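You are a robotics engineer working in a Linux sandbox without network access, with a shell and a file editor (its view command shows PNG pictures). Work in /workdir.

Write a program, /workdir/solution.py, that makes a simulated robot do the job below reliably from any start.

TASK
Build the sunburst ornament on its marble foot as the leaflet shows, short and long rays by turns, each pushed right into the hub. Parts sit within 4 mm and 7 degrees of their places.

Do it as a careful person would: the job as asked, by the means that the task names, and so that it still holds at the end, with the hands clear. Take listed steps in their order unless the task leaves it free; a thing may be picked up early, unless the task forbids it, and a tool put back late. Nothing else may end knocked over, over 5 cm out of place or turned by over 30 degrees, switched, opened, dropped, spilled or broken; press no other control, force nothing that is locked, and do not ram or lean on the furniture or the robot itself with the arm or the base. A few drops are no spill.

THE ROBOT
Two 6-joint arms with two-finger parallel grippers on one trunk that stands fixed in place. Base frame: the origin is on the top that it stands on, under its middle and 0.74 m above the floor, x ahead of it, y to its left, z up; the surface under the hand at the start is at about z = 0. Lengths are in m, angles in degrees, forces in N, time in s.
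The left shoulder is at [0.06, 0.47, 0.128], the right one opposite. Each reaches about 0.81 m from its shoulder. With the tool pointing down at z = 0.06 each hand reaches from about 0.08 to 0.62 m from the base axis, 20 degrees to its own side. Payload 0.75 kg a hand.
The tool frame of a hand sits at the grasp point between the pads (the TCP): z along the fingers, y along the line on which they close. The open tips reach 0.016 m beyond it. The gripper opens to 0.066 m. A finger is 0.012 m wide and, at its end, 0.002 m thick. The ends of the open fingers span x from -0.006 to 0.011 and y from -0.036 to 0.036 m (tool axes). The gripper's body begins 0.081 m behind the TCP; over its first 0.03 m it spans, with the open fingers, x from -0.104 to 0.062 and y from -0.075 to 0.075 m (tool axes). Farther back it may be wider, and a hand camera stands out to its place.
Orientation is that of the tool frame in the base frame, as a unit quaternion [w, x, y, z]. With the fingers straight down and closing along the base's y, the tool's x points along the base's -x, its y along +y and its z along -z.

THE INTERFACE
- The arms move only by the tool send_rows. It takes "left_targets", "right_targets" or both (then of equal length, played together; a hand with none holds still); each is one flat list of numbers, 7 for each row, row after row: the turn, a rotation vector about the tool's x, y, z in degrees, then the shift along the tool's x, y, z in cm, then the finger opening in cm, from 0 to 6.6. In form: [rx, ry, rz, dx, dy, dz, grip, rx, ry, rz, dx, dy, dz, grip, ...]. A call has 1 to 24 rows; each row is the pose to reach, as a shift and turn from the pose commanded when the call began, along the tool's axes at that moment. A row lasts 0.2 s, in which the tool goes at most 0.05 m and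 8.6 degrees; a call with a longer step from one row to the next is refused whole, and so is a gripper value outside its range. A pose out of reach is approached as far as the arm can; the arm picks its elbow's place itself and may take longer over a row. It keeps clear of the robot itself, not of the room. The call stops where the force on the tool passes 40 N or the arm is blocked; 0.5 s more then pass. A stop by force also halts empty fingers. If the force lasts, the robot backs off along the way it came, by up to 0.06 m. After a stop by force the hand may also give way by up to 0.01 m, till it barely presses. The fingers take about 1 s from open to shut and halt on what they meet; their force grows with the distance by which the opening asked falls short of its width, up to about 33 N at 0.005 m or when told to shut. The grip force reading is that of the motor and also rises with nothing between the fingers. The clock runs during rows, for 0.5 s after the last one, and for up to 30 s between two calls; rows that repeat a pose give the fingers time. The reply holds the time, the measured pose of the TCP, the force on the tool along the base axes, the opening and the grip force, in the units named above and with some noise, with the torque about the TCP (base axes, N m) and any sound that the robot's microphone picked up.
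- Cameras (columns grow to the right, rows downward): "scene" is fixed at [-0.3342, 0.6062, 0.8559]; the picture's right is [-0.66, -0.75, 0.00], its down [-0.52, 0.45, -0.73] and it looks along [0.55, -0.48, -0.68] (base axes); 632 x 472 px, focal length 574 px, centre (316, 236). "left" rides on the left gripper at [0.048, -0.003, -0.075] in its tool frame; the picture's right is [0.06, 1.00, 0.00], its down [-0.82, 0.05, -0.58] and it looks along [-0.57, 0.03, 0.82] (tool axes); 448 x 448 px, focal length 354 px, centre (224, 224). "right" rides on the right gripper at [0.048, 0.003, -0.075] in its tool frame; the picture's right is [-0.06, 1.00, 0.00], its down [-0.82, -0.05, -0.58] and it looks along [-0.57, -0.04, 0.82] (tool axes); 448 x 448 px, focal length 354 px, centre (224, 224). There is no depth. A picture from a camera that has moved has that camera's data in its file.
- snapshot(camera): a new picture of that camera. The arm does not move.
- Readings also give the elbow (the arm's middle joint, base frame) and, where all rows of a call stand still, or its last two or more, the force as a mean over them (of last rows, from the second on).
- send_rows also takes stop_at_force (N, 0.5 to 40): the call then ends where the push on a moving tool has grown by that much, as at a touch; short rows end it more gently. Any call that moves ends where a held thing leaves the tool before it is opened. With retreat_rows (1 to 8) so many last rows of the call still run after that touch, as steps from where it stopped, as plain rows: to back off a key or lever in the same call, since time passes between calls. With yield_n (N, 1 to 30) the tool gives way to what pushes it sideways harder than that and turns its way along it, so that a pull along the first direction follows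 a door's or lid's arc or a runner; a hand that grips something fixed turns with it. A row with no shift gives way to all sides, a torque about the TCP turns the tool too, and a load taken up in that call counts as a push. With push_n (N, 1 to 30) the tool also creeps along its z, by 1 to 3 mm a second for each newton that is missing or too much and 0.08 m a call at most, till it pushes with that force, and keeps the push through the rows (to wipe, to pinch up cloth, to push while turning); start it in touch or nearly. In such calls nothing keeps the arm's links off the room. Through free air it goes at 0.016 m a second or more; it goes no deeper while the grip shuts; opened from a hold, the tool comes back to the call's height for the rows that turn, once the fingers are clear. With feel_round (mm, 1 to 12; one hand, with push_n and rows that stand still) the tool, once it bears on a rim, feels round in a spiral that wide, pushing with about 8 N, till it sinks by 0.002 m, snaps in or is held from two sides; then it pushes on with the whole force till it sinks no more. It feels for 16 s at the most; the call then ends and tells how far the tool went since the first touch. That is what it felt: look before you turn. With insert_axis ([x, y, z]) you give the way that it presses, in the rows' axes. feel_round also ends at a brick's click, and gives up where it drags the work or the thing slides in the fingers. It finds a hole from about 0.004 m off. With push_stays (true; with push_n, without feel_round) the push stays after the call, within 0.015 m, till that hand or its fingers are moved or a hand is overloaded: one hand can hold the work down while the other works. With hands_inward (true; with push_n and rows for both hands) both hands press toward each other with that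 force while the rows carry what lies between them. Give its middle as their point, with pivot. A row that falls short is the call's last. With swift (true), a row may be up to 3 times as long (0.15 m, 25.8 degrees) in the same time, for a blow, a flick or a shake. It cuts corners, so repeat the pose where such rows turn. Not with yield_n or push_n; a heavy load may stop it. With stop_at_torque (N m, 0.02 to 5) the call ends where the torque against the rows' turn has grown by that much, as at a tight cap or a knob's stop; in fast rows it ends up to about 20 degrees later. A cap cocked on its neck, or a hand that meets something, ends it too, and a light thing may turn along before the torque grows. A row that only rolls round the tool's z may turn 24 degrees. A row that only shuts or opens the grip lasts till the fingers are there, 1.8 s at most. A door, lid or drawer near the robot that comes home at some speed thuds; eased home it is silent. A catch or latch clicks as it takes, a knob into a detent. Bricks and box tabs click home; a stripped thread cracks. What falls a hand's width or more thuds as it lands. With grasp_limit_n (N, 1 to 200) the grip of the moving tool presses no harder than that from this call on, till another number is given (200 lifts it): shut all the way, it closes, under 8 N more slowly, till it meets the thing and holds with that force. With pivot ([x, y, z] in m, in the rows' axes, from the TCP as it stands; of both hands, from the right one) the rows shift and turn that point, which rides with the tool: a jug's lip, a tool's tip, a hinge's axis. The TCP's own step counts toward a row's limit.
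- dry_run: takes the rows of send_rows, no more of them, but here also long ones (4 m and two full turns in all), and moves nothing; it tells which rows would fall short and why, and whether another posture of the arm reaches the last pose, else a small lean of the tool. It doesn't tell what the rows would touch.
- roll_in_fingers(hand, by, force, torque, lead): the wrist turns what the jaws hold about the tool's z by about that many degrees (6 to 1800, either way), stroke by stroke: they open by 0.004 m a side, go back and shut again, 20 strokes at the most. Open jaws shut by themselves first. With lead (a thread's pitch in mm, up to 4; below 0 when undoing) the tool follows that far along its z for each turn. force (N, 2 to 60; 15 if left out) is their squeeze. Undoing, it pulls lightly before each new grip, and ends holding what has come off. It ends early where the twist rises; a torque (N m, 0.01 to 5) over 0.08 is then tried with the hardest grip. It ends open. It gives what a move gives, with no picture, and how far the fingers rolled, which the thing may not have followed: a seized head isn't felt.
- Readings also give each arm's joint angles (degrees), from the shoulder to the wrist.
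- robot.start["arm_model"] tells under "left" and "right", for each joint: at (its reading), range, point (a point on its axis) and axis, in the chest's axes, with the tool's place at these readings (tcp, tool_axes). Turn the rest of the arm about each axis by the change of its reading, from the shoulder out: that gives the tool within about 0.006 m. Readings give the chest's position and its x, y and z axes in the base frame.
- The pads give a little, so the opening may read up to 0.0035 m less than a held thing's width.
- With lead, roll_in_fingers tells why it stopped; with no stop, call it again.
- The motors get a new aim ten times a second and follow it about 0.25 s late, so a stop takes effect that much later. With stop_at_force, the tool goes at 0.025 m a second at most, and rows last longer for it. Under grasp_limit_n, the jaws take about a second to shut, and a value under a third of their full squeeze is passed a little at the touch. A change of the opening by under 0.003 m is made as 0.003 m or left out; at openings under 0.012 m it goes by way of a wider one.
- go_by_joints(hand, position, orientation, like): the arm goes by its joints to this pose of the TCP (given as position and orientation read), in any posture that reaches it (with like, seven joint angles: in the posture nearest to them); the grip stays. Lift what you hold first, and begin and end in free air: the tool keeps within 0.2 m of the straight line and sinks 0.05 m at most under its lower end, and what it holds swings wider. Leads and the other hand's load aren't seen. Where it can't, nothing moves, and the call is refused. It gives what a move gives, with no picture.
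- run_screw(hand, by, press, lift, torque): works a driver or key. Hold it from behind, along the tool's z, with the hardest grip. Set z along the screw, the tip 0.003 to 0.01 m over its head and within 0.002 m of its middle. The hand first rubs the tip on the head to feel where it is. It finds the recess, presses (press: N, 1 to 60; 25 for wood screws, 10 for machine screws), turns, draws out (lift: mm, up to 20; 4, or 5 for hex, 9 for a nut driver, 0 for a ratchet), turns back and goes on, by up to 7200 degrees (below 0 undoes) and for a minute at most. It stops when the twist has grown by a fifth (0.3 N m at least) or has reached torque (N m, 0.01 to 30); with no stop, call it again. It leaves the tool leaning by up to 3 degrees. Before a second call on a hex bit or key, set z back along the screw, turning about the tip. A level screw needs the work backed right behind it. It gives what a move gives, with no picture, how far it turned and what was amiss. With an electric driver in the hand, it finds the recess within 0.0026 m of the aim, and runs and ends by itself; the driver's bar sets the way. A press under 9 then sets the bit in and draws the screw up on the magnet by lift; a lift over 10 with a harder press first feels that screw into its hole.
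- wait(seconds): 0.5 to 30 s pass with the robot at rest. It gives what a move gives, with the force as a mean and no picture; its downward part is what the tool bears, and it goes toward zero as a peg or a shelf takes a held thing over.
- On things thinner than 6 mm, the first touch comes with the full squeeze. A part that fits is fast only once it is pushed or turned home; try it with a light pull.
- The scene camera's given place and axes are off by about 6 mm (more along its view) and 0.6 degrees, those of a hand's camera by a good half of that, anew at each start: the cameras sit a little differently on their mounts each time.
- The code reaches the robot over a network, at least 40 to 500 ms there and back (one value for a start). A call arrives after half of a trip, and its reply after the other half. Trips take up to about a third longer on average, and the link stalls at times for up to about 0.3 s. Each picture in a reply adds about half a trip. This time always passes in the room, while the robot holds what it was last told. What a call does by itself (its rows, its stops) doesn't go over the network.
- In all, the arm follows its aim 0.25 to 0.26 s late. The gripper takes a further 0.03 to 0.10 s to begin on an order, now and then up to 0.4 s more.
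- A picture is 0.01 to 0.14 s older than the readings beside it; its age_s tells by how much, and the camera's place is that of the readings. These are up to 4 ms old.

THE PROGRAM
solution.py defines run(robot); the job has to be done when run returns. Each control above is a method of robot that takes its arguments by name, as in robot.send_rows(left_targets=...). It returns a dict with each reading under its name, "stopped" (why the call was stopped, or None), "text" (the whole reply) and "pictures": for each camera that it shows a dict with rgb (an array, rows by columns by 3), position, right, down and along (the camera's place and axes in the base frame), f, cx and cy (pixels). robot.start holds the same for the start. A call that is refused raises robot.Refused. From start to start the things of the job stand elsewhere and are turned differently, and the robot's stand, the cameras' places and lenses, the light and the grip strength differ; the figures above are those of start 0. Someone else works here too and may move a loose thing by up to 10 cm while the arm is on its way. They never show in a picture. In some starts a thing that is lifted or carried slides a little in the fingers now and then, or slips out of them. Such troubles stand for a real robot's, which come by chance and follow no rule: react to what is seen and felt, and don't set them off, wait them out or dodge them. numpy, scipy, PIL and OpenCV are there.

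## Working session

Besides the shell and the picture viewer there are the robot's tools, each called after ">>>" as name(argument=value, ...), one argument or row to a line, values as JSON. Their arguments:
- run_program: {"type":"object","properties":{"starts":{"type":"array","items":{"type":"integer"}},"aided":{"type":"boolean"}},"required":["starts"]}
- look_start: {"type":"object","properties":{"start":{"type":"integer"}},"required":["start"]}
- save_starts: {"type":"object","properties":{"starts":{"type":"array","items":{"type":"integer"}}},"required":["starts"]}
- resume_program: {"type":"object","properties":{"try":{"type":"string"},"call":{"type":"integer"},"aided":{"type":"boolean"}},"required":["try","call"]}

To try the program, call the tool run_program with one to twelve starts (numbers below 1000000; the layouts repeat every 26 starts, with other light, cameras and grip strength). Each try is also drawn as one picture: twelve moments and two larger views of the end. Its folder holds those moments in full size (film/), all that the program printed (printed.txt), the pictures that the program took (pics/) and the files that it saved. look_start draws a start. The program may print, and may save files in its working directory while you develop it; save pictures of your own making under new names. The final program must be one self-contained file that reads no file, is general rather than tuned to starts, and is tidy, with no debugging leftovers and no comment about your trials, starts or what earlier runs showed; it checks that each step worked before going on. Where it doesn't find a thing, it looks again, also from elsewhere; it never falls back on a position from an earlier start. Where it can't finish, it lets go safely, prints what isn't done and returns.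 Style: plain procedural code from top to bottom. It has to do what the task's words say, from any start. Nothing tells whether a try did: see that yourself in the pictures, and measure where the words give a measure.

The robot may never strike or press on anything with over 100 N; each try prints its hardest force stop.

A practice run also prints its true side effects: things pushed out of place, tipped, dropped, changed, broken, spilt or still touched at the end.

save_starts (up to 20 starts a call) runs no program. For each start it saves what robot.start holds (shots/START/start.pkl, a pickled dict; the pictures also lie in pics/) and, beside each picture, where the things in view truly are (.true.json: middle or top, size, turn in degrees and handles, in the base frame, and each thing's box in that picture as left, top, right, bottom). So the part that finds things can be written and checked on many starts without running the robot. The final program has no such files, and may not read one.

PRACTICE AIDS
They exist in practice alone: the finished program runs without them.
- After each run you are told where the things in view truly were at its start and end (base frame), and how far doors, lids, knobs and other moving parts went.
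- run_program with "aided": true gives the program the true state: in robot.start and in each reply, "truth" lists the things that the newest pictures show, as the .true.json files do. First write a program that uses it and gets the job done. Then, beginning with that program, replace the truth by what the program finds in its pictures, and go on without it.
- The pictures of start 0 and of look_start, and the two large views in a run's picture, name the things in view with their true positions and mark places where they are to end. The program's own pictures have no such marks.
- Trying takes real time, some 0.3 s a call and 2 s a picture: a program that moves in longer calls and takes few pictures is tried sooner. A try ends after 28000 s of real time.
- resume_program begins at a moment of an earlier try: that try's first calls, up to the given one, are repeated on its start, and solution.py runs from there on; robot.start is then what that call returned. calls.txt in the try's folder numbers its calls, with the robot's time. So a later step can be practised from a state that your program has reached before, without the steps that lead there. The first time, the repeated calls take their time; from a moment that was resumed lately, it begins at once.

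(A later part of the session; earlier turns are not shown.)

```bash
cd /workdir && cat src/p2_vision.py | head -330
```

```text
# ---------------------------------------------------------------- what is known
# Every frame has a pose in its parent's axes (the bench, a hand or another thing) and six rows
# in one shared covariance. The rows of a hand are the errors of its six joint readings.

STANDING = ["foot", *BLOCKS, "leaflet", *BEADS]
THINGS = [*STANDING, *SLOTS]
PARTS = [*BEADS, "hub", *RAY_LENGTH]
FRAMES = [*HANDS, "left base", "right base", "left camera", "right camera", *THINGS]
ROWS = {name: slice(6 * k, 6 * k + 6) for k, name in enumerate(FRAMES)}
covariance = np.zeros((6 * len(FRAMES), 6 * len(FRAMES)))
poses, parents = {}, {}
lost = set()  # things that are not where they were last seen
fallen = set()  # beads that may have tipped over
origins = {}  # where holders stood before they were dragged
arms = {hand: SimpleNamespace(error=np.zeros(6), dead_ends=[]) for hand in HANDS}


def spread(tilt, yaw, across, along):
    """A covariance from degrees about x and y, about z, and millimetres across and along z."""
    return np.diag(np.array([tilt * DEG, tilt * DEG, yaw * DEG, across * MM, across * MM, along * MM]) ** 2)


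def doubt_afresh(name, block):
    covariance[ROWS[name]] = covariance[:, ROWS[name]] = 0
    covariance[ROWS[name], ROWS[name]] = block


def doubt_more(name, block):
    covariance[ROWS[name], ROWS[name]] += block


def note(name, parent, pose, block):
    poses[name], parents[name] = pose, parent
    doubt_afresh(name, block)


def doubt_arms():
    for hand in HANDS:
        doubt_afresh(hand, np.diag(np.array([0.8, 0.8, 0.8, 2.2, 2.2, 2.2]) * DEG) ** 2)
        doubt_afresh(hand + " base", spread(0.25, 0.25, 3, 1.5))
        doubt_afresh(hand + " camera", spread(0.35, 0.35, 1.2, 3))


def joints(hand):
    """The true joint angles."""
    return arms[hand].read + arms[hand].error


def tool_at(hand, q):
    return link_poses(poses[hand + " base"], q)[6]


def where(name):
    if name is None:
        return np.eye(4)
    return tool_at(name, joints(name)) if name in HANDS else where(parents[name]) @ poses[name]


def middle_of(name):
    return carry(where(name), SOLIDS[kind_of(name)][0][1][None])[0]


def leverage(name):
    """How a frame moves, in its own axes, with each row of the covariance."""
    if name is None:
        return np.zeros((6, len(covariance)))
    parent = name + " base" if name in HANDS else parents[name]
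    rows = adjoint(inverse(where(name)) @ where(parent)) @ leverage(parent)
    rows[:, ROWS[name]] += joint_twists(where(parent), joints(name)) if name in HANDS else np.eye(6)
    return rows


def relative(name, other):
    """The pose of one frame in the axes of another, and its leverage."""
    pose = inverse(where(other)) @ where(name)
    return pose, leverage(name) - adjoint(inverse(pose)) @ leverage(other)


def hand_over(name, parent):
    """Lets a thing ride with another parent from now on."""
    pose, rows = relative(name, parent)
    change = np.eye(len(covariance))
    change[ROWS[name]] = rows
    covariance[:] = change @ covariance @ change.T
    poses[name], parents[name] = pose, parent


def reframe(name, symmetry):
    """Gives a thing other axes, in which it looks the same."""
    change = np.eye(len(covariance))
    change[ROWS[name], ROWS[name]] = adjoint(inverse(symmetry))
    covariance[:] = change @ covariance @ change.T
    poses[name] = poses[name] @ symmetry


def learn(rows, misfit, noise):
    """A Kalman update with a measurement that is linear in the rows."""
    gain = np.linalg.solve(rows @ covariance @ rows.T + noise, rows @ covariance).T
    keep = np.eye(len(covariance)) - gain @ rows
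    covariance[:] = keep @ covariance @ keep.T + gain @ noise @ gain.T
    step = gain @ misfit
    for hand in HANDS:
        arms[hand].error = arms[hand].error + step[ROWS[hand]]
    for name in poses:
        poses[name] = poses[name] @ from_twist(step[ROWS[name]])


def found_things():
    return [name for name in THINGS if name in poses]


def bearers(name):
    """A thing and, in turn, the things that bear it."""
    return [name] + bearers(parents.get(name)) if name in THINGS else []


def borne_by(parent):
    return [name for name in found_things() if parents[name] == parent]


def missing(name):
    return name not in poses or not lost.isdisjoint(bearers(name))


def place_of(seat):
    return where(seat.bearer) @ seat.pose


def offset_from(seat, name):
    """How a part lies to a seat: where its mouth is (seat axes), its tilt, and the doubt across."""
    pose, rows = relative(name, seat.bearer)
    pose, mouth = inverse(seat.pose) @ pose, mouth_of(seat.kind)
    across = (pose[:3, :3] @ adjoint(shift(-mouth))[3:] @ rows)[:2]
    doubt = np.sqrt(np.linalg.eigvalsh(across @ covariance @ across.T).max())
    return carry(pose, mouth[None])[0] - mouth, np.arccos(min(pose[2, 2], 1)), doubt


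def engaged(seat, name):
    offset, tilt, _ = offset_from(seat, name)
    return np.linalg.norm(offset[:2]) < 4 * MM and -6 * MM < offset[2] < seat.depth - 3 * MM and tilt < 10 * DEG


def occupant(seat):
    """The part that has been left in a seat."""
    return next((name for name in borne_by(seat.bearer) if kind_of(name) == seat.kind
                 and np.linalg.norm(offset_from(seat, name)[0][:2]) < 6 * MM), None)


def berths(name):
    """The empty seats and slots that a part can slide into."""
    return [seat for seat in [*SEATS, *SLOTS.values()]
            if seat.kind == kind_of(name) and not missing(seat.bearer) and occupant(seat) is None]


def thing_bodies(names):
    return [placed(where(name), body) for name in names for body in SOLIDS[kind_of(name)]]


def finger_bodies(tool, opening):
    return [placed(tool, solid(finger_points(opening, side))) for side in (-1, 1)]


def hand_bodies(tool, opening):
    return [placed(tool, body) for body in HAND_BODIES] + finger_bodies(tool, opening)


def arm_bodies(hand, q=None):
    frames = link_poses(poses[hand + " base"], joints(hand) if q is None else q)
    links = [rod(*carry(frames[k], np.array([start, end])), radius) for k, start, end, radius in LINKS]
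    return links + hand_bodies(frames[6], arms[hand].opening)


def in_the_way(hand, names):
    """The bodies that may hide these things from a hand's camera, but for that hand's fingers."""
    others = [name for name in THINGS if name not in names and not missing(name)]
    return FIXTURES[1:] + arm_bodies(OTHER[hand]) + thing_bodies(others)


def hiding(hand, names):
    return in_the_way(hand, names) + finger_bodies(where(hand), arms[hand].opening)


# ---------------------------------------------------------------- seeing

def hidden(eye, points, bodies, margin):
    """Which points lie behind or in one of the bodies, these grown by the margin."""
    out = np.zeros(len(points), bool)
    middle = points.mean(0)
    size, sight_line = np.linalg.norm(points - middle, axis=1).max() + abs(margin), middle - eye
    for planes, centre, extent in bodies:
        share = min(max((centre - eye) @ sight_line / (sight_line @ sight_line), 0), 1)
        if np.linalg.norm(centre - eye - share * sight_line) > extent + size:
            continue
        at_eye = planes[:, :3] @ eye + planes[:, 3] - margin
        at_point = points @ planes[:, :3].T + planes[:, 3] - margin
        crossing = at_eye / (at_eye - at_point + 1e-12)
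        enters = np.where(at_eye > 0, np.where(at_point < 0, crossing, 2), 0).max(1)
        leaves = np.where((at_eye <= 0) & (at_point > 0), crossing, 1).min(1)
        out |= enters < leaves
    return out


def pixels(picture, points):
    return points[..., :2] / np.maximum(points[..., 2:], 1e-3) * picture.focal + picture.centre


def in_frame(picture, spots, border):
    return (np.abs(spots - picture.centre) < picture.centre - border).all(-1)


def showing(picture, kind, pose, camera, bodies):
    """The outline rows that show of a thing at this pose in the camera's axes, and their share."""
    eye = inverse(pose)[:3, 3]
    rows = outline(kind, eye)
    rows[:, 6] *= np.linalg.norm(np.cross(rows[:, 3:6], unit(rows[:, :3] - eye)), axis=1) + 0.01
    points = carry(pose, rows[:, :3])
    seen = in_frame(picture, pixels(picture, points), 6) & ~hidden(camera[:3, 3], carry(camera, points), bodies, MM)
    if len(SOLIDS[kind]) > 1:
        seen &= ~hidden(eye, rows[:, :3], SOLIDS[kind], -0.4 * MM)
    return rows[seen], rows[seen, 6].sum() / rows[:, 6].sum()


def edge_geometry(picture, pose, rows):
    """Pixels of outline rows, their normals, and how far a twist of the thing moves them that way."""
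    points, directions = carry(pose, rows[:, :3]), rows[:, 3:6] @ pose[:3, :3].T
    spots = pixels(picture, points)
    normals = unit(pixels(picture, points + 1e-4 * directions) - spots)[:, ::-1] * [1, -1]
    inward = -(normals * points[:, :2]).sum(1) / points[:, 2]
    pull = np.column_stack([normals, inward]) * picture.focal / points[:, 2:] @ pose[:3, :3]
    return spots, normals, np.hstack([np.cross(rows[:, :3], pull), pull])


def edge_strengths(picture, spots, normals, reach):
    """Along each normal, every half pixel: how clearly (0 to 1) an edge runs across it."""
    steps = np.arange(-2 * reach - 1, 2 * reach + 2) / 2
    grid = (spots[:, None] + steps[:, None] * normals[:, None]).astype(np.float32)
    aside = (normals[:, None, ::-1] * [1, -1]).astype(np.float32)
    lines = [cv2.remap(picture.smooth, grid + k * aside, None, cv2.INTER_LINEAR, borderMode=cv2.BORDER_REPLICATE)
             for k in (-1.2, 0, 1.2)]
    mean = sum(lines) / 3
    across = np.linalg.norm(mean[:, 2:] - mean[:, :-2], axis=2)
    along = np.linalg.norm(lines[2] - lines[0], axis=2)[:, 1:-1] / 2.4
    clear = across ** 2 / (across ** 2 + picture.grain ** 2 + 2 * along ** 2)
    peaks = (across[:, 1:-1] >= across[:, :-2]) & (across[:, 1:-1] > across[:, 2:])
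    bend = np.minimum(across[:, :-2] - 2 * across[:, 1:-1] + across[:, 2:], -1e-6)
    places = steps[2:-2] + 0.25 * np.clip((across[:, :-2] - across[:, 2:]) / bend, -2, 2)
    rank = across / (across + 0.3 * cv2.dilate(across, np.ones((1, 13))) + 1e-6) * 1.3
    return places, peaks * (clear * rank)[:, 1:-1]


def best_guesses(picture, pose, rows, prior):
    """A few unlike twists within the prior that put the outline on edges."""
    spots, normals, moves = edge_geometry(picture, pose, rows)
    sway = np.sqrt(np.einsum("ij,jk,ik->i", moves, prior, moves).mean())
    if sway < 0.6:
        return [np.zeros(6)]
    reach = int(min(3 * sway + 4, 60))
    _, strengths = edge_strengths(picture, spots, normals, reach)
    root = np.linalg.cholesky(prior + 1e-14 * np.eye(6))
    tries = rng.normal(size=(1500, 6))
    for blur in np.geomspace(max(sway / 3, 0.8), 0.8, 4):
        field = cv2.GaussianBlur(strengths.astype(np.float32), (0, 1), 2 * blur) * 5 * blur
        offsets = tries @ (moves @ root).T
        columns = np.clip(np.rint(2 * offsets).astype(int) + 2 * reach - 1, 0, field.shape[1] - 1)
        scores = np.tanh(field)[np.arange(len(rows)), columns] @ rows[:, 6] / rows[:, 6].sum()
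        scores -= 0.004 * (tries ** 2).sum(1)
        leaders = []
        while len(leaders) < 6 and scores.max() > -9:
            leaders.append(tries[scores.argmax()])
            scores[np.abs(offsets - offsets[scores.argmax()]).mean(1) < blur] = -9
        local = np.linalg.inv(np.eye(6) + (moves @ root).T @ (moves @ root) / len(rows) / (0.5 * blur) ** 2)
        tries = np.vstack([leaders, *(rng.multivariate_normal(k, local, 200) for k in leaders)])
    return [root @ k for k in leaders[:3]]


def settle(picture, start, twist, rows, prior):
    """Draws the outline onto the nearest edges: the twist, its weight and the share on edges."""
    stiffness = np.linalg.inv(prior + 1e-14 * np.eye(6))
    for slack in (1.5, 1.0, 0.7, 0.5):
        spots, normals, moves = edge_geometry(picture, start @ from_twist(twist), rows)
        places, strengths = edge_strengths(picture, spots, normals, 4)
        merit = strengths / (1 + (places / slack) ** 2 / 2) ** 2
        pick = np.arange(len(rows)), merit.argmax(1)
        weights = rows[:, 6] * merit[pick]
        worth = weights * min(0.3, 16 / rows[:, 6].sum()) / 0.3 ** 2
        weight = moves.T * worth @ moves
        pull = moves.T * worth @ places[pick]
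        measured = weight @ twist + pull
        twist = np.linalg.solve(weight + stiffness, measured)
    return SimpleNamespace(twist=twist, weight=weight, measured=measured,
                           support=weights.sum() / rows[:, 6].sum(), strain=twist @ stiffness @ twist)


def fit(picture, name, prior, restarts=0):
    """The best fit of a thing's outline within the prior; None if too little of it should show."""
    camera, kind = where(picture.hand + " camera"), kind_of(name)
    start, bodies = inverse(camera) @ where(name), hiding(picture.hand, [name])
    rows, share = showing(picture, kind, start, camera, bodies)
    if len(rows) < 12 or share < 0.2:
        return None
    guesses, fits = best_guesses(picture, start, rows, prior), []
    for centre in rng.multivariate_normal(np.zeros(6), prior, restarts, check_valid="ignore"):
        guesses.append(centre + best_guesses(picture, start @ from_twist(centre), rows, prior / 5)[0])
    for guess in guesses:
        rows, share = showing(picture, kind, start @ from_twist(guess), camera, bodies)
        if len(rows) >= 12:
            fits.append(settle(picture, start, guess, rows, prior))
    return max(fits, key=lambda one: one.support - 0.004 * one.strain, default=None)


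def model_noise(picture, name):
    """What no fit gets rid of: the readings' noise, and distance judged from a size."""
    pose, kind = relative(name, picture.hand + " camera")[0], kind_of(name)
    eye = inverse(pose)[:3, 3]
    far, noise = np.linalg.norm(eye), spread(0.6, 0.6, 3, 2) if name == "leaflet" else spread(0.08, 0.08, 0.08, 0.08)
    noise[3:, 3:] += (0.0004 * far) ** 2 * np.eye(3)
    if kind not in RAY_LENGTH:
        depth = eye * (0.1 * MM + 0.15 * far / picture.focal) / SOLIDS[kind][0][2]
        return noise + np.outer([*0 * Z, *depth], [*0 * Z, *depth])
    # Of a thin ray the picture tells only the plane that it lies in, and the line of sight to one end.
    tip_shows = in_frame(picture, pixels(picture, pose[:3, 3]), 8) and not hidden(
        where(picture.hand + " camera")[:3, 3], where(name)[None, :3, 3], hiding(picture.hand, [name]), 0)[0]
    end = Z * (0 if tip_shows else RAY_LENGTH[kind] - HEAD_LENGTH / 2)
    tilt = 5 * DEG * unit(np.cross(eye, Z))
    unseen = np.array([[*0 * Z, *0.04 * (eye - end)], [*tilt, *np.cross(end, tilt)]])
    return noise + unseen.T @ unseen
```

```bash
cd /workdir && sed -n 330,630p src/p2_vision.py; cat src/dev.py
```

```text
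def sight(picture, name, restarts=0):
    """Learns a thing's pose from a picture, and tells what share of its outline was found.

    That is 0 if it was missed and None if it can't show.
    """
    rows, noise = relative(name, picture.hand + " camera")[1], model_noise(picture, name)
    best = fit(picture, name, rows @ covariance @ rows.T + noise, restarts)
    if best is None:
        return None
    if best.support < (0.42 if name in STANDING else 0.36) or best.strain > 20:
        return 0
    values, vectors = np.linalg.eigh(best.weight)
    roots = np.sqrt(np.maximum(values, 1e-3))
    whiten = roots[:, None] * vectors.T
    learn(whiten @ rows, vectors.T @ best.measured / roots, np.eye(6) + whiten @ noise @ whiten.T)
    return best.support


def bore_turns(picture, name):
    """The turns of a bead at which the rims of a flat and of the bore lie best on edges."""
    (radius, half), pose = BEADS[name], relative(name, picture.hand + " camera")[0]
    eye, count = inverse(pose)[:3, 3], 700
    size = radius / np.linalg.norm(eye) * picture.focal
    if size < 15 or not in_frame(picture, pixels(picture, pose[:3, 3]), 0):
        return []
    rims = np.vstack([ring(np.sqrt(radius ** 2 - half ** 2), half, radius / 7), ring(BORE, half, 2 * MM)])
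    turns = aimed(np.zeros((count, 3)), unit(rng.normal(size=(count, 3))) + 0.5 * unit(eye), X)
    eyes = eye @ turns[:, :3, :3]
    show = (eyes[:, 2:] > half) | (eyes @ rims[:, :3].T > radius ** 2)
    spots, normals, _ = edge_geometry(picture, pose, np.vstack([moved(each, rims) for each in turns]))
    strengths = edge_strengths(picture, spots, normals, 2 + int(size / 18))[1].max(1).reshape(count, -1)
    scores, best = ((strengths - strengths[show].mean()) * show).sum(1), []
    for _ in range(3):
        best.append(turns[scores.argmax()])
        scores[turns[:, :3, 2] @ best[-1][:3, 2] > 0.98] = -np.inf
    return best


def play_of(name, slide=1.5):
    """How a thing may shift on what bears it: between the pads, round a pin or in a hole, or on the bench."""
    kind, parent, swing = kind_of(name), parents[name], 1.5 + slide
    if parent is None or parent.endswith("camera"):
        pivot, play = inverse(where(name)) @ shift(middle_of(name)), spread(0.02, swing / 2, slide, 0.05)
    elif parent in HANDS:
        pivot, roll = inverse(poses[name]) @ shift(PAD), swing / 2 if kind in BEADS else 0.7
        play = np.diag(np.array([roll * DEG, swing * DEG, roll * DEG, slide * MM, 0.3 * MM, slide * MM]) ** 2)
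    elif kind in BEADS:
        pivot, play = np.eye(4), spread(1.5, 1, 0.5, slide / 2)
    else:
        pivot, play = shift((-0.03 if kind == "hub" else 0.01) * Z), spread(1.5 + swing / 6, swing / 2, 0.25, slide / 2)
    return adjoint(pivot) @ play @ adjoint(pivot).T


def unsettle(name, share=1.0):
    doubt_more(name, share ** 2 * play_of(name))


def remembered():
    return dict(poses), dict(parents), covariance.copy(), [arms[hand].error for hand in HANDS], set(lost)


def recall(memory):
    for now, then in zip((poses, parents, lost), (memory[0], memory[1], memory[4])):
        now.clear()
        now.update(then)
    covariance[:] = memory[2]
    for hand, error in zip(HANDS, memory[3]):
        arms[hand].error = error


def mishaps(pictures, name, missed):
    """What may have become of a thing: a turn, a leeway, the picture and restarts to seek it with, and the odds."""
    for leeway, restarts, odds in ((2 * play_of(name), 0, 0.06), (play_of(name, 9), 14 * missed, 0.1)):
        for picture in pictures:
            yield np.eye(4), leeway, picture, restarts, odds
    for picture in pictures if parents[name] != "foot" and (name in fallen or name in BEADS and missed) else []:
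        for change in bore_turns(picture, name):
            yield change, spread(4, 1, 2, 2), picture, 0, 0.13


def track(pictures, name):
    """Sights a thing in each picture; it is taken to have shifted if that fits them all clearly better."""
    def lengths():
        return [len(outline(kind_of(name), relative(picture.hand + " camera", name)[0][:3, 3])) for picture in pictures]

    def merit_of(shares):
        return sum(max(share - 0.25, 0.05) * now / first
                   for share, now, first in zip(shares, lengths(), at_first) if share is not None)

    at_first = lengths()
    before, best = remembered(), [sight(picture, name) for picture in pictures]
    shown = [picture for picture, share in zip(pictures, best) if share is not None]
    most, after = merit_of(best), remembered()
    recall(before)
    for change, leeway, first, restarts, odds in mishaps(shown, name, 0 in best):
        if most + odds < 0.59 * len(shown):
            reframe(name, change)
            doubt_more(name, leeway)
            found = sight(first, name, restarts)
            shares = [found if picture is first else sight(picture, name) for picture in pictures] if found else []
            if found and merit_of(shares) - odds > most:
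                most, best, after = merit_of(shares) - odds, shares, remembered()
            recall(before)
    recall(after)
    return best


def picture_from(hand, data):
    """Prepares a picture: edges are sought in the roots of its colours, things by their tint."""
    smooth = cv2.GaussianBlur(16 * np.sqrt(data["rgb"].astype(np.float32) + 10), (0, 0), 0.7)
    logs = np.log(cv2.GaussianBlur(data["rgb"].astype(np.float32), (0, 0), 1) + 8)
    warmth, light = logs[..., 0] - logs[..., 2], logs.mean(2)
    warmth -= np.percentile(warmth, 12)
    light -= np.median(light[warmth < 0.05])
    tints = np.select([warmth < 0.17, (warmth > 0.55) & (light < -0.12), warmth > 0.55, light > -0.1],
                      [TABLE, BROWN, WOOD, PALE], DULL)
    grain = 1.5 + 2.5 * np.median(np.linalg.norm(np.diff(smooth, axis=0), axis=2))
    return SimpleNamespace(hand=hand, smooth=smooth, tints=tints, grain=grain, focal=data["f"],
                           centre=np.array([data["cx"], data["cy"]]) - 0.5)


# ---------------------------------------------------------------- finding things anew

TABLE, PALE, WOOD, BROWN, DULL, UNSEEN = range(6)
LOOKS = {  # how well each tint suits a thing's surface, and the bench around it
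    "foot": [-1, 1, -0.5, -0.5, 0, 0], "leaflet": [-3, 1, 0, 0, 0.3, 0],
    "large bead": [-1, -0.3, 0.5, 1, 0.3, 0], "small bead": [-1, 1, -0.5, -0.5, 0.4, 0],
    **{kind: [-1, -1, 1, 0.6, 0, 0] for kind in BLOCKS}, **{kind: [-1, 0.5, 1, 1, 0.3, 0] for kind in RAY_LENGTH},
}
AROUND = [1, -0.2, -0.5, -0.3, 0, 0]


def rests(kind):
    """The ways in which a thing can rest on a spot of the bench and look much the same."""
    if kind in BEADS:
        return shift([BEADS[kind][1] * Z])
    if kind in RAY_LENGTH:
        slope = (HEAD_PROFILE[1, 0] - RAY_RADIUS) / (RAY_LENGTH[kind] + HEAD_PROFILE[1, 1])
        return shift([[-RAY_LENGTH[kind] / 2, 0, RAY_RADIUS]]) @ turn(1, np.pi / 2 - slope)
    return turn(2, np.radians({"hub holder": [0, 90], "leaflet": [0]}.get(kind, [0, 180])))


def marks(kind):
    """Points on a thing that rests on the bench and points just around it."""
    if kind in BEADS:
        radius = BEADS[kind][0]
        return ring(0.7 * radius, 0, 1)[:, :3], ring(1.3 * radius + 2 * MM, 0, 1)[:, :3]
    if kind in RAY_LENGTH:
        spine = np.outer(np.linspace(0.002, RAY_LENGTH[kind] - 0.002, 12), Z)
        head = np.outer(RAY_LENGTH[kind] - np.array([0.009, 0.015, 0.021]), Z)
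        beside = [points + side * aside * Y for points, aside in ((spine[:7:2], 0.007), (head, 0.011)) for side in (-1, 1)]
        return np.vstack([spine, head - 0.005 * Y, head + 0.005 * Y]), np.vstack([*beside, -0.005 * Z, spine[-1] + 0.007 * Z])
    grid = np.array([(u, v) for u in np.linspace(-1, 1, 7) for v in np.linspace(-1, 1, 5)])
    border = grid[np.abs(grid).max(1) == 1]
    if kind == "leaflet":
        low, high = LEAFLET_FACE[0], LEAFLET_FACE[2]
        before = [(u * high[0], low[1] - 0.01, 0) for u in np.linspace(-1, 1, 13)]
        beside = [(u * (high[0] + 0.012), low[1] + v, 1.77 * v) for u in (-1, 1) for v in (0, 0.02, 0.04)]
        return (low + high) / 2 + (high - low) * 0.47 * grid[:, [0, 1, 1]], np.array(before + beside)
    half = (FOOT_BOX if kind == "foot" else BLOCKS[kind])[1]
    return (np.column_stack([grid * (half[:2] - 4 * MM), np.full(len(grid), half[2])]),
            np.column_stack([border * (half[:2] + 14 * MM), np.full(len(border), half[2] / 2)]))


def unexplained(picture, name):
    """The picture's tints, but for what the robot and the other known things cover."""
    camera, size = where(picture.hand + " camera"), picture.tints.shape[::-1]
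    grid = np.stack(np.meshgrid(*(np.arange(1.5, each, 4) for each in size)), -1)
    ways = np.dstack([(grid - picture.centre) / picture.focal, np.ones(grid.shape[:2])]) @ camera[:3, :3].T
    bench = camera[:3, 3] + ways * camera[2, 3] / np.maximum(-ways[..., 2:], 0.2)
    covered = hidden(camera[:3, 3], bench.reshape(-1, 3), hiding(picture.hand, [name]), 0).reshape(grid.shape[:2])
    tints = np.where(cv2.resize(covered.astype(np.uint8), size, interpolation=cv2.INTER_NEAREST), UNSEEN, picture.tints)
    tints[0, 0] = UNSEEN
    return tints


def tints_at(picture, tints, points):
    spots = np.rint(pixels(picture, carry(inverse(where(picture.hand + " camera")), points))).astype(int)
    spots[~in_frame(picture, spots, 1)] = 0
    return tints[spots[..., 1], spots[..., 0]]


def likeness(picture, tints, kind, stands):
    """How much the picture looks like this thing at each of these poses, 1 at best."""
    total = []
    for points, merits in zip(marks(kind), (LOOKS[kind], AROUND)):
        met = tints_at(picture, tints, carry(stands, points))
        total.append(np.array(merits)[met].mean(-1) / np.maximum(0.1 + 0.9 * (met != UNSEEN).mean(-1), 0.5))
    return np.minimum(*total) * 0.6 + 0.2 * sum(total)


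def likely_spot(picture, name):
    """The place and turn on the bench at which the picture looks most like this thing, and how much."""
    kind, tints = kind_of(name), unexplained(picture, name)
    step, rest = 0.005 if kind in BEADS else 0.004 if kind in RAY_LENGTH else 0.016, rests(kind)[0]
    xs, yaws = np.arange(-0.14, 0.55, step), np.arange(-170, 190 * (kind in PARTS), 360 if kind in BEADS else 12) * DEG
    if kind == "leaflet":
        xs, yaws = np.arange(0.24, 0.62, step), np.arange(-125, -45, 7) * DEG
    places = np.stack(np.meshgrid(xs, np.arange(-0.6, 0.62, step), rest[2, 3]), -1).reshape(-1, 3)
    to_camera = inverse(where(picture.hand + " camera"))
    places = places[in_frame(picture, pixels(picture, carry(to_camera, places)), -60)]
    if name in poses and kind not in PARTS:
        places = places[np.linalg.norm(places - where(name)[:3, 3], axis=1) < 0.16]
    places = places[~np.isin(tints_at(picture, tints, places), [TABLE] + [UNSEEN] * (step < 0.01))]
    if len(places) == 0:
        return np.eye(4), 0
    tries = np.array([(x, y, yaw) for x, y, _ in places for yaw in yaws])
    for scale in (0.5, 0.25, 0.12, 0):
        spots = shift(tries * [1, 1, 0]) @ turn(2, tries[:, 2])
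        scores = likeness(picture, tints, kind, spots @ rest)
        leaders = tries[np.argsort(-scores)[:10]]
        tries = (leaders + scale * rng.normal(size=(60, len(leaders), 3)) * [step, step, 0.2]).reshape(-1, 3)
    return spots[scores.argmax()], scores.max()


def rest_on_bench(name, height):
    """Learns that a thing stands upright at this height."""
    pose = where(name)
    rows = np.kron(np.eye(2), pose[:3, :3]) @ leverage(name)
    misfit = [*np.cross(pose[:3, 2], Z)[:2], height - pose[2, 3]]
    learn(rows[[0, 1, 5]], np.array(misfit), np.diag([0.001, 0.001, 1e-4]) ** 2)


def try_stand(picture, name, stand):
    """Supposes that a thing rests like this on the bench, and tells how well it and its parts then fit."""
    camera, kind = picture.hand + " camera", kind_of(name)
    if kind in RAY_LENGTH:  # from afar, its shadow has clearer edges than a lying ray
        note(name, None, stand, 0)
        unsettle(name, 2)
        return likeness(picture, unexplained(picture, name), kind, stand) - 0.35
    for part, slot in SLOTS.items():
        if slot.bearer == name and name not in poses:
            note(part, name, slot.pose, spread(1.5, 1.5, 0.6, 0.3))
    note(name, camera, inverse(where(camera)) @ stand, spread(2, 5, 15 if name == "leaflet" else 7, 5))
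    support = track([picture], name)[0] if name in fallen else sight(picture, name)
    if not support:
        return 0
    shown = showing(picture, kind, poses[name], where(camera), hiding(picture.hand, [name]))[1]
    hand_over(name, None)
    if name not in fallen or poses[name][2, 2] > 0.95:
        rest_on_bench(name, stand[2, 3])
    if name in BLOCKS and borne_by(name):  # only its parts tell which way round a holder stands
        parts = [share for share in (sight(picture, part) for part in borne_by(name)) if share is not None]
        support = (support + np.mean(parts)) / 2 if any(parts) else 0
    return support * min(0.4 + shown, 1)


def try_berth(picture, name, seat):
    """Supposes that a part has slid into a seat or slot, and tells how well it then fits."""
    note(name, seat.bearer, seat.pose, 0)
    unsettle(name)
    return (track([picture], name)[0] or 0) - 0.05


def discover(picture, name):
    """Seeks a thing anywhere in this picture, and tells how well it fits."""
    kind, trials = kind_of(name), [(try_berth, seat) for seat in berths(name) if name in poses]
    spot, score = likely_spot(picture, name) if kind in LOOKS else (None, 0)
    if score > 0.5:
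        stands = spot @ rests(kind)
        if name == "foot":
            stands = stands[[np.argmax(stands[:, :3, 0] @ (where(name)[:3, 0] if name in poses else -Y))]]
        trials += [(try_stand, stand) for stand in stands]
    before = remembered()
    best, after = 0, before
    for trial, place in trials:
        lost.discard(name)
        merit = trial(picture, name, place)
        if merit > max(best, 0.4 if kind in PARTS else 0.5):
            best, after = merit, remembered()
        recall(before)
    recall(after)
    return best


def gone(picture, name):
    """Whether the picture shows the bare bench where a thing should stand."""
    tints = tints_at(picture, unexplained(picture, name), carry(where(name), marks(kind_of(name))[0]))
    return np.mean(tints == TABLE) > 0.5


def take_in(pictures, focus=()):
    """Learns from pictures of one moment where everything stands, and tells which things they showed."""
    seen = set()
    for name in THINGS:
        shares = []
        if not missing(name):
            shares = track(pictures, name) if name in focus else [sight(picture, name) for picture in pictures]
        if shares and not any(shares) and parents[name] is None and kind_of(name) in LOOKS:
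            lost.update(name for picture, share in zip(pictures, shares) if share == 0 and gone(picture, name))
        sought = name in lost or name in STANDING and name not in poses
        if any(shares) or sought and any(discover(picture, name) for picture in pictures):
            seen.add(name)
    return seen


# ================================================================ DEV ONLY
import pickle, time, traceback, sys, os
np.set_printoptions(precision=2, suppress=True, linewidth=200)
DEV = SimpleNamespace(n=0, pics=[], log=[], fits=[], t0=time.time(), t=0, truth={}, raw=[], out=open('dev.txt', 'w'))
def dev_fmt(T):
    return f"{T[:3,3]*1000} rot {to_twist(T)[:3]/DEG}"
def say(*a):
    print(f"[{DEV.n} t{DEV.t:.0f} r{time.time()-DEV.t0:.0f}]", *a, flush=True, file=DEV.out)
class Spy:
    def __init__(s, robot): s.r = robot; s.start = robot.start; s.Refused = robot.Refused
    def __getattr__(s, name):
        def call(**kw):
            DEV.n += 1
            try: reply = getattr(s.r, name)(**kw)
            except s.r.Refused as e:
                say("REFUSED", name, e); raise
            DEV.t = reply.get("t", DEV.t)
            if name not in ("snapshot", "dry_run"): DEV.last = reply
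            for th in reply.get("truth", None) or []: DEV.truth[th["name"]] = th
            if name == "dry_run" and "fall short" in reply["text"]: say("dry:", reply["text"][:200])
            if name not in ("snapshot", "dry_run"):
                extra = [l for l in reply["text"].split("\n") if not l.startswith(("t:", "left_", "right_", "chest", "left joints", "right joints", "stops so far"))]
                if extra or reply["stopped"]: say("REPLY", reply["stopped"], extra)
            return reply
        return call
def dev_overlay(pic):
    im = cv2.resize(np.ascontiguousarray(pic.rgb), None, fx=2, fy=2, interpolation=cv2.INTER_CUBIC)
    cam = where(pic.hand + " camera")
    for n, ok in pic.ok.items():
        if n not in poses: continue
        T = inverse(cam) @ where(n)
        rows, _ = showing(pic, kind_of(n), T, cam, hiding(pic.hand, [n]))
        col = (0, 200, 255) if ok is None else (0, 255, 0) if ok else (255, 0, 0)
        for u, v in pixels(pic, carry(T, rows[::2, :3])):
            x, y = int(round(2 * u)), int(round(2 * v)); im[y:y + 2, x:x + 2] = col
    cv2.putText(im, f"{pic.n} {pic.hand}", (30, 30), 0, 0.9, (255, 255, 0), 2)
    cv2.imwrite(f"o{pic.n:04d}.jpg", im[..., ::-1], [1, 85])
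def dev_flush():
    while DEV.pics:
        pic = DEV.pics.pop(0); dev_overlay(pic); say("pic", pic.n, pic.hand, " ".join(pic.fits)); pic.fits.clear()
def wrap(name):
    def deco(f):
        g = globals()[name]; globals()[name] = lambda *a, **k: f(g, *a, **k)
    return deco
@wrap("picture_from")
def _(g, hand, data):
    p = g(hand, data); p.rgb = data["rgb"]; p.n = DEV.n; p.ok = {}; p.fits = []; DEV.pics.append(p); return p
@wrap("snapshot")
def _(g, *a):
    p = g(*a); DEV.raw.append((p.n, p.hand, remembered(), {h: dict(vars(arms[h])) for h in HANDS})); return p
@wrap("fit")
def _(g, p, n, *a):
    r = g(p, n, *a)
    if r: p.fits.append(f"{n.replace(' ','').replace('holder','H').replace('short','s').replace('long','l').replace('ray','r')}:{r.support:.2f}/{r.strain:.0f}")
    return r
@wrap("sight")
def _(g, p, n, *a):
    r = p.ok[n] = g(p, n, *a); return r
@wrap("follow")
def _(g, robot, hand, path, *a, **k):
    dev_flush()
    g(robot, hand, path, *a, **k); arm = arms[hand]; r = DEV.last
    DEV.log.append((DEV.n, hand, arm.aim.copy(), arm.read.copy(), r[hand + "_contact_force"], r[hand + "_wrist_torque"], load_of(hand), arm.goal.copy(), arm.rising.copy()))
    name = load_of(hand)
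    if name and getattr(DEV, "seat", None):
        m, tilt, doubt = offset_from(DEV.seat, name)
        if np.linalg.norm(m[:2]) < 0.02: say(f"   mouth {m*1000} (entry {DEV.seat.depth*1000:.0f}) tilt {tilt/DEG:.1f} +-{doubt*1000:.2f} F {r[hand + '_contact_force']} off {(arm.goal-arm.read)/DEG} w {arm.opening*1000:.1f}")
@wrap("set_grip")
def _(g, robot, hand, *a):
    dev_flush(); r = g(robot, hand, *a); say("grip", hand, f"{a[0]*1000:.0f} -> {arms[hand].opening*1000:.1f} mm {DEV.last[hand + '_finger_force']} N"); return r
@wrap("go")
def _(g, robot, hand, strokes, costs, *a):
    dev_flush(); k = g(robot, hand, strokes, costs, *a); say("go", sys._getframe(2).f_code.co_name, hand, (strokes[k, 0] / DEG).round(), f"cost {costs[k]:.1f} best {costs.min():.1f} of {np.isfinite(costs).sum()}"); return k
@wrap("creep_up")
def _(g, robot, hand, tool, way, point, *a):
    n = DEV.n; r = g(robot, hand, tool, way, point, *a)
    say("creep", DEV.n - n, "calls; miss", (inverse(tool) @ where(hand) @ np.r_[point, 1] - np.r_[point, 1])[:3] * 1000, "rot", to_twist(inverse(tool) @ where(hand))[:3] / DEG); return r
@wrap("look")
def _(g, robot, hands, focus):
    r = g(robot, hands, focus); dev_flush()
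    name = list(focus)[0] if focus else "foot"
    if getattr(DEV, "seat", None) and not missing(name) and kind_of(name) == DEV.seat.kind:
        m, tilt, doubt = offset_from(DEV.seat, name)
        if np.linalg.norm(m[:2]) < 0.02: say(f"   seen  {m*1000} tilt {tilt/DEG:.1f} +-{doubt*1000:.2f}")
    return r
@wrap("discover")
def _(g, p, n):
    r = g(p, n); p.fits.append(f"<discover {n} {r:.2f}>"); return r
def dev_grip(name):
    T = inverse(poses[name]); pad = carry(T, np.array([[PAD_X, 0, 0.009]]))[0]
    return f"pad {pad*1000} lean {np.degrees(np.arctan2(T[2,0], -T[2,2])):.0f} roll {np.degrees(np.arcsin(T[2,1])):.0f} w {arms[parents[name]].opening*1000:.1f}"
def dev_state():
    for n in found_things(): say("  ", n, "on", parents[n], dev_fmt(poses[n]))
    for h in HANDS: say("  ", h, arms[h].error / DEG, "+-", np.sqrt(np.diag(covariance)[ROWS[h]]) / DEG, "cam", dev_fmt(inverse(CAMERA[h]) @ poses[h + " camera"]))
def dev_save(tag):
    dev_flush(); pickle.dump((remembered(), {h: vars(arms[h]) for h in HANDS}, {k: v for k, v in globals().items() if k in DEV_KEEP}), open(f"ck{DEV.n:04d}.pkl", "wb")); say("CHECKPOINT", tag)
DEV_KEEP = ("fallen", "origins")
def dev_load(path):
    m, a, g = pickle.load(open(path, "rb")); m = (*m, set())[:5]; DEV.n = int(path[-8:-4])
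    for h in HANDS: vars(arms[h]).update(a[h])
    recall(m); globals().update(g)
    for h in HANDS: arms[h].dead_ends = []
@wrap("survey")
def _(g, robot):
    g(robot); DEV.fits.clear(); dev_state(); dev_save("survey")
@wrap("pick")
def _(g, robot, hand, name, *a):
    DEV.seat = None; say("PICK", name, hand, "skew", round(a[0].skew / DEG)); r = g(robot, hand, name, *a); say("  in hand", dev_grip(name)); return r
@wrap("pass_on")
def _(g, robot, hand, name, *a):
    DEV.seat = None; say("PASS", name, hand); r = g(robot, hand, name, *a); say("  in hand", dev_grip(name)); return r
@wrap("rake")
def _(g, robot, name):
    say("RAKE", name); g(robot, name); say("  raked", dev_fmt(where(name))); dev_save("raked")
@wrap("stow")
def _(g, robot, name):
    say("STOW", name); return g(robot, name)
@wrap("engage")
def _(g, robot, hand, name, seat):
    DEV.seat = seat; say("INSERT", name, hand); return g(robot, hand, name, seat)
@wrap("search")
def _(g, robot, name):
    say("SEARCH", name); return g(robot, name)
@wrap("confirm")
def _(g, robot, name):
    say("CONFIRM", name); return g(robot, name)
@wrap("recover")
def _(g, robot):
    dev_flush(); say("TROUBLE", repr(sys.exc_info()[1]), "lost", lost); g(robot); dev_save("recovered")
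@wrap("fill")
def _(g, robot, seat):
    g(robot, seat); name = occupant(seat)
    say("FITTED", name, seat.socket, name and offset_from(seat, name)[0] * 1000, filled(seat), 'hub', 'hub' in poses and dev_fmt(poses['hub'])); dev_save(f"fitted {name}")
@wrap("drag")
def _(g, robot, plan):
    DEV.seat = None; h = plan.name; a = where(h); say("DRAG", h, plan.hand, (plan.end - a)[:3, 3] * 1000, "turn", round(to_twist(inverse(a) @ plan.end)[2] / DEG), f"cost {plan.best:.1f}")
    g(robot, plan); say("  dragged", (where(h) - a)[:3, 3] * 1000, "turn", round(to_twist(inverse(a) @ where(h))[2] / DEG, 1)); dev_save("dragged")
@wrap("plan_room")
def _(g, names, grips, least):
    t = time.time(); r = g(names, grips, least); say("ROOM", names, least, r is not None, f"{time.time() - t:.0f}s"); return r
@wrap("put_down")
def _(g, robot, hand, name):
    DEV.seat = None; say("PUTDOWN", name, hand); return g(robot, hand, name)
@wrap("square_hub")
def _(g, robot, hand, name):
    a = hub_askew(); g(robot, hand, name); say(f"SQUARE {a/DEG:.1f} -> {hub_askew()/DEG:.1f}")
@wrap("push_again")
def _(g, robot, name, seat):
    DEV.seat = seat; say("AGAIN", name); return g(robot, name, seat)
@wrap("inspect")
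def _(g, robot):
    DEV.seat = None; say("INSPECT"); g(robot); say("  inspected", [filled(s) for s in SEATS], dev_fmt(poses["hub"]))
_run = run
def run(robot):
    try:
        (dev_main if "dev_main" in globals() else _run)(Spy(robot))
    except Exception:
        traceback.print_exc(file=DEV.out); print('CRASH', repr(sys.exc_info()[1]))
    dev_flush(); dev_state(); pickle.dump(DEV.log, open("log.pkl", "wb")); pickle.dump(DEV.raw, open("raw.pkl", "wb")); say("END")
```

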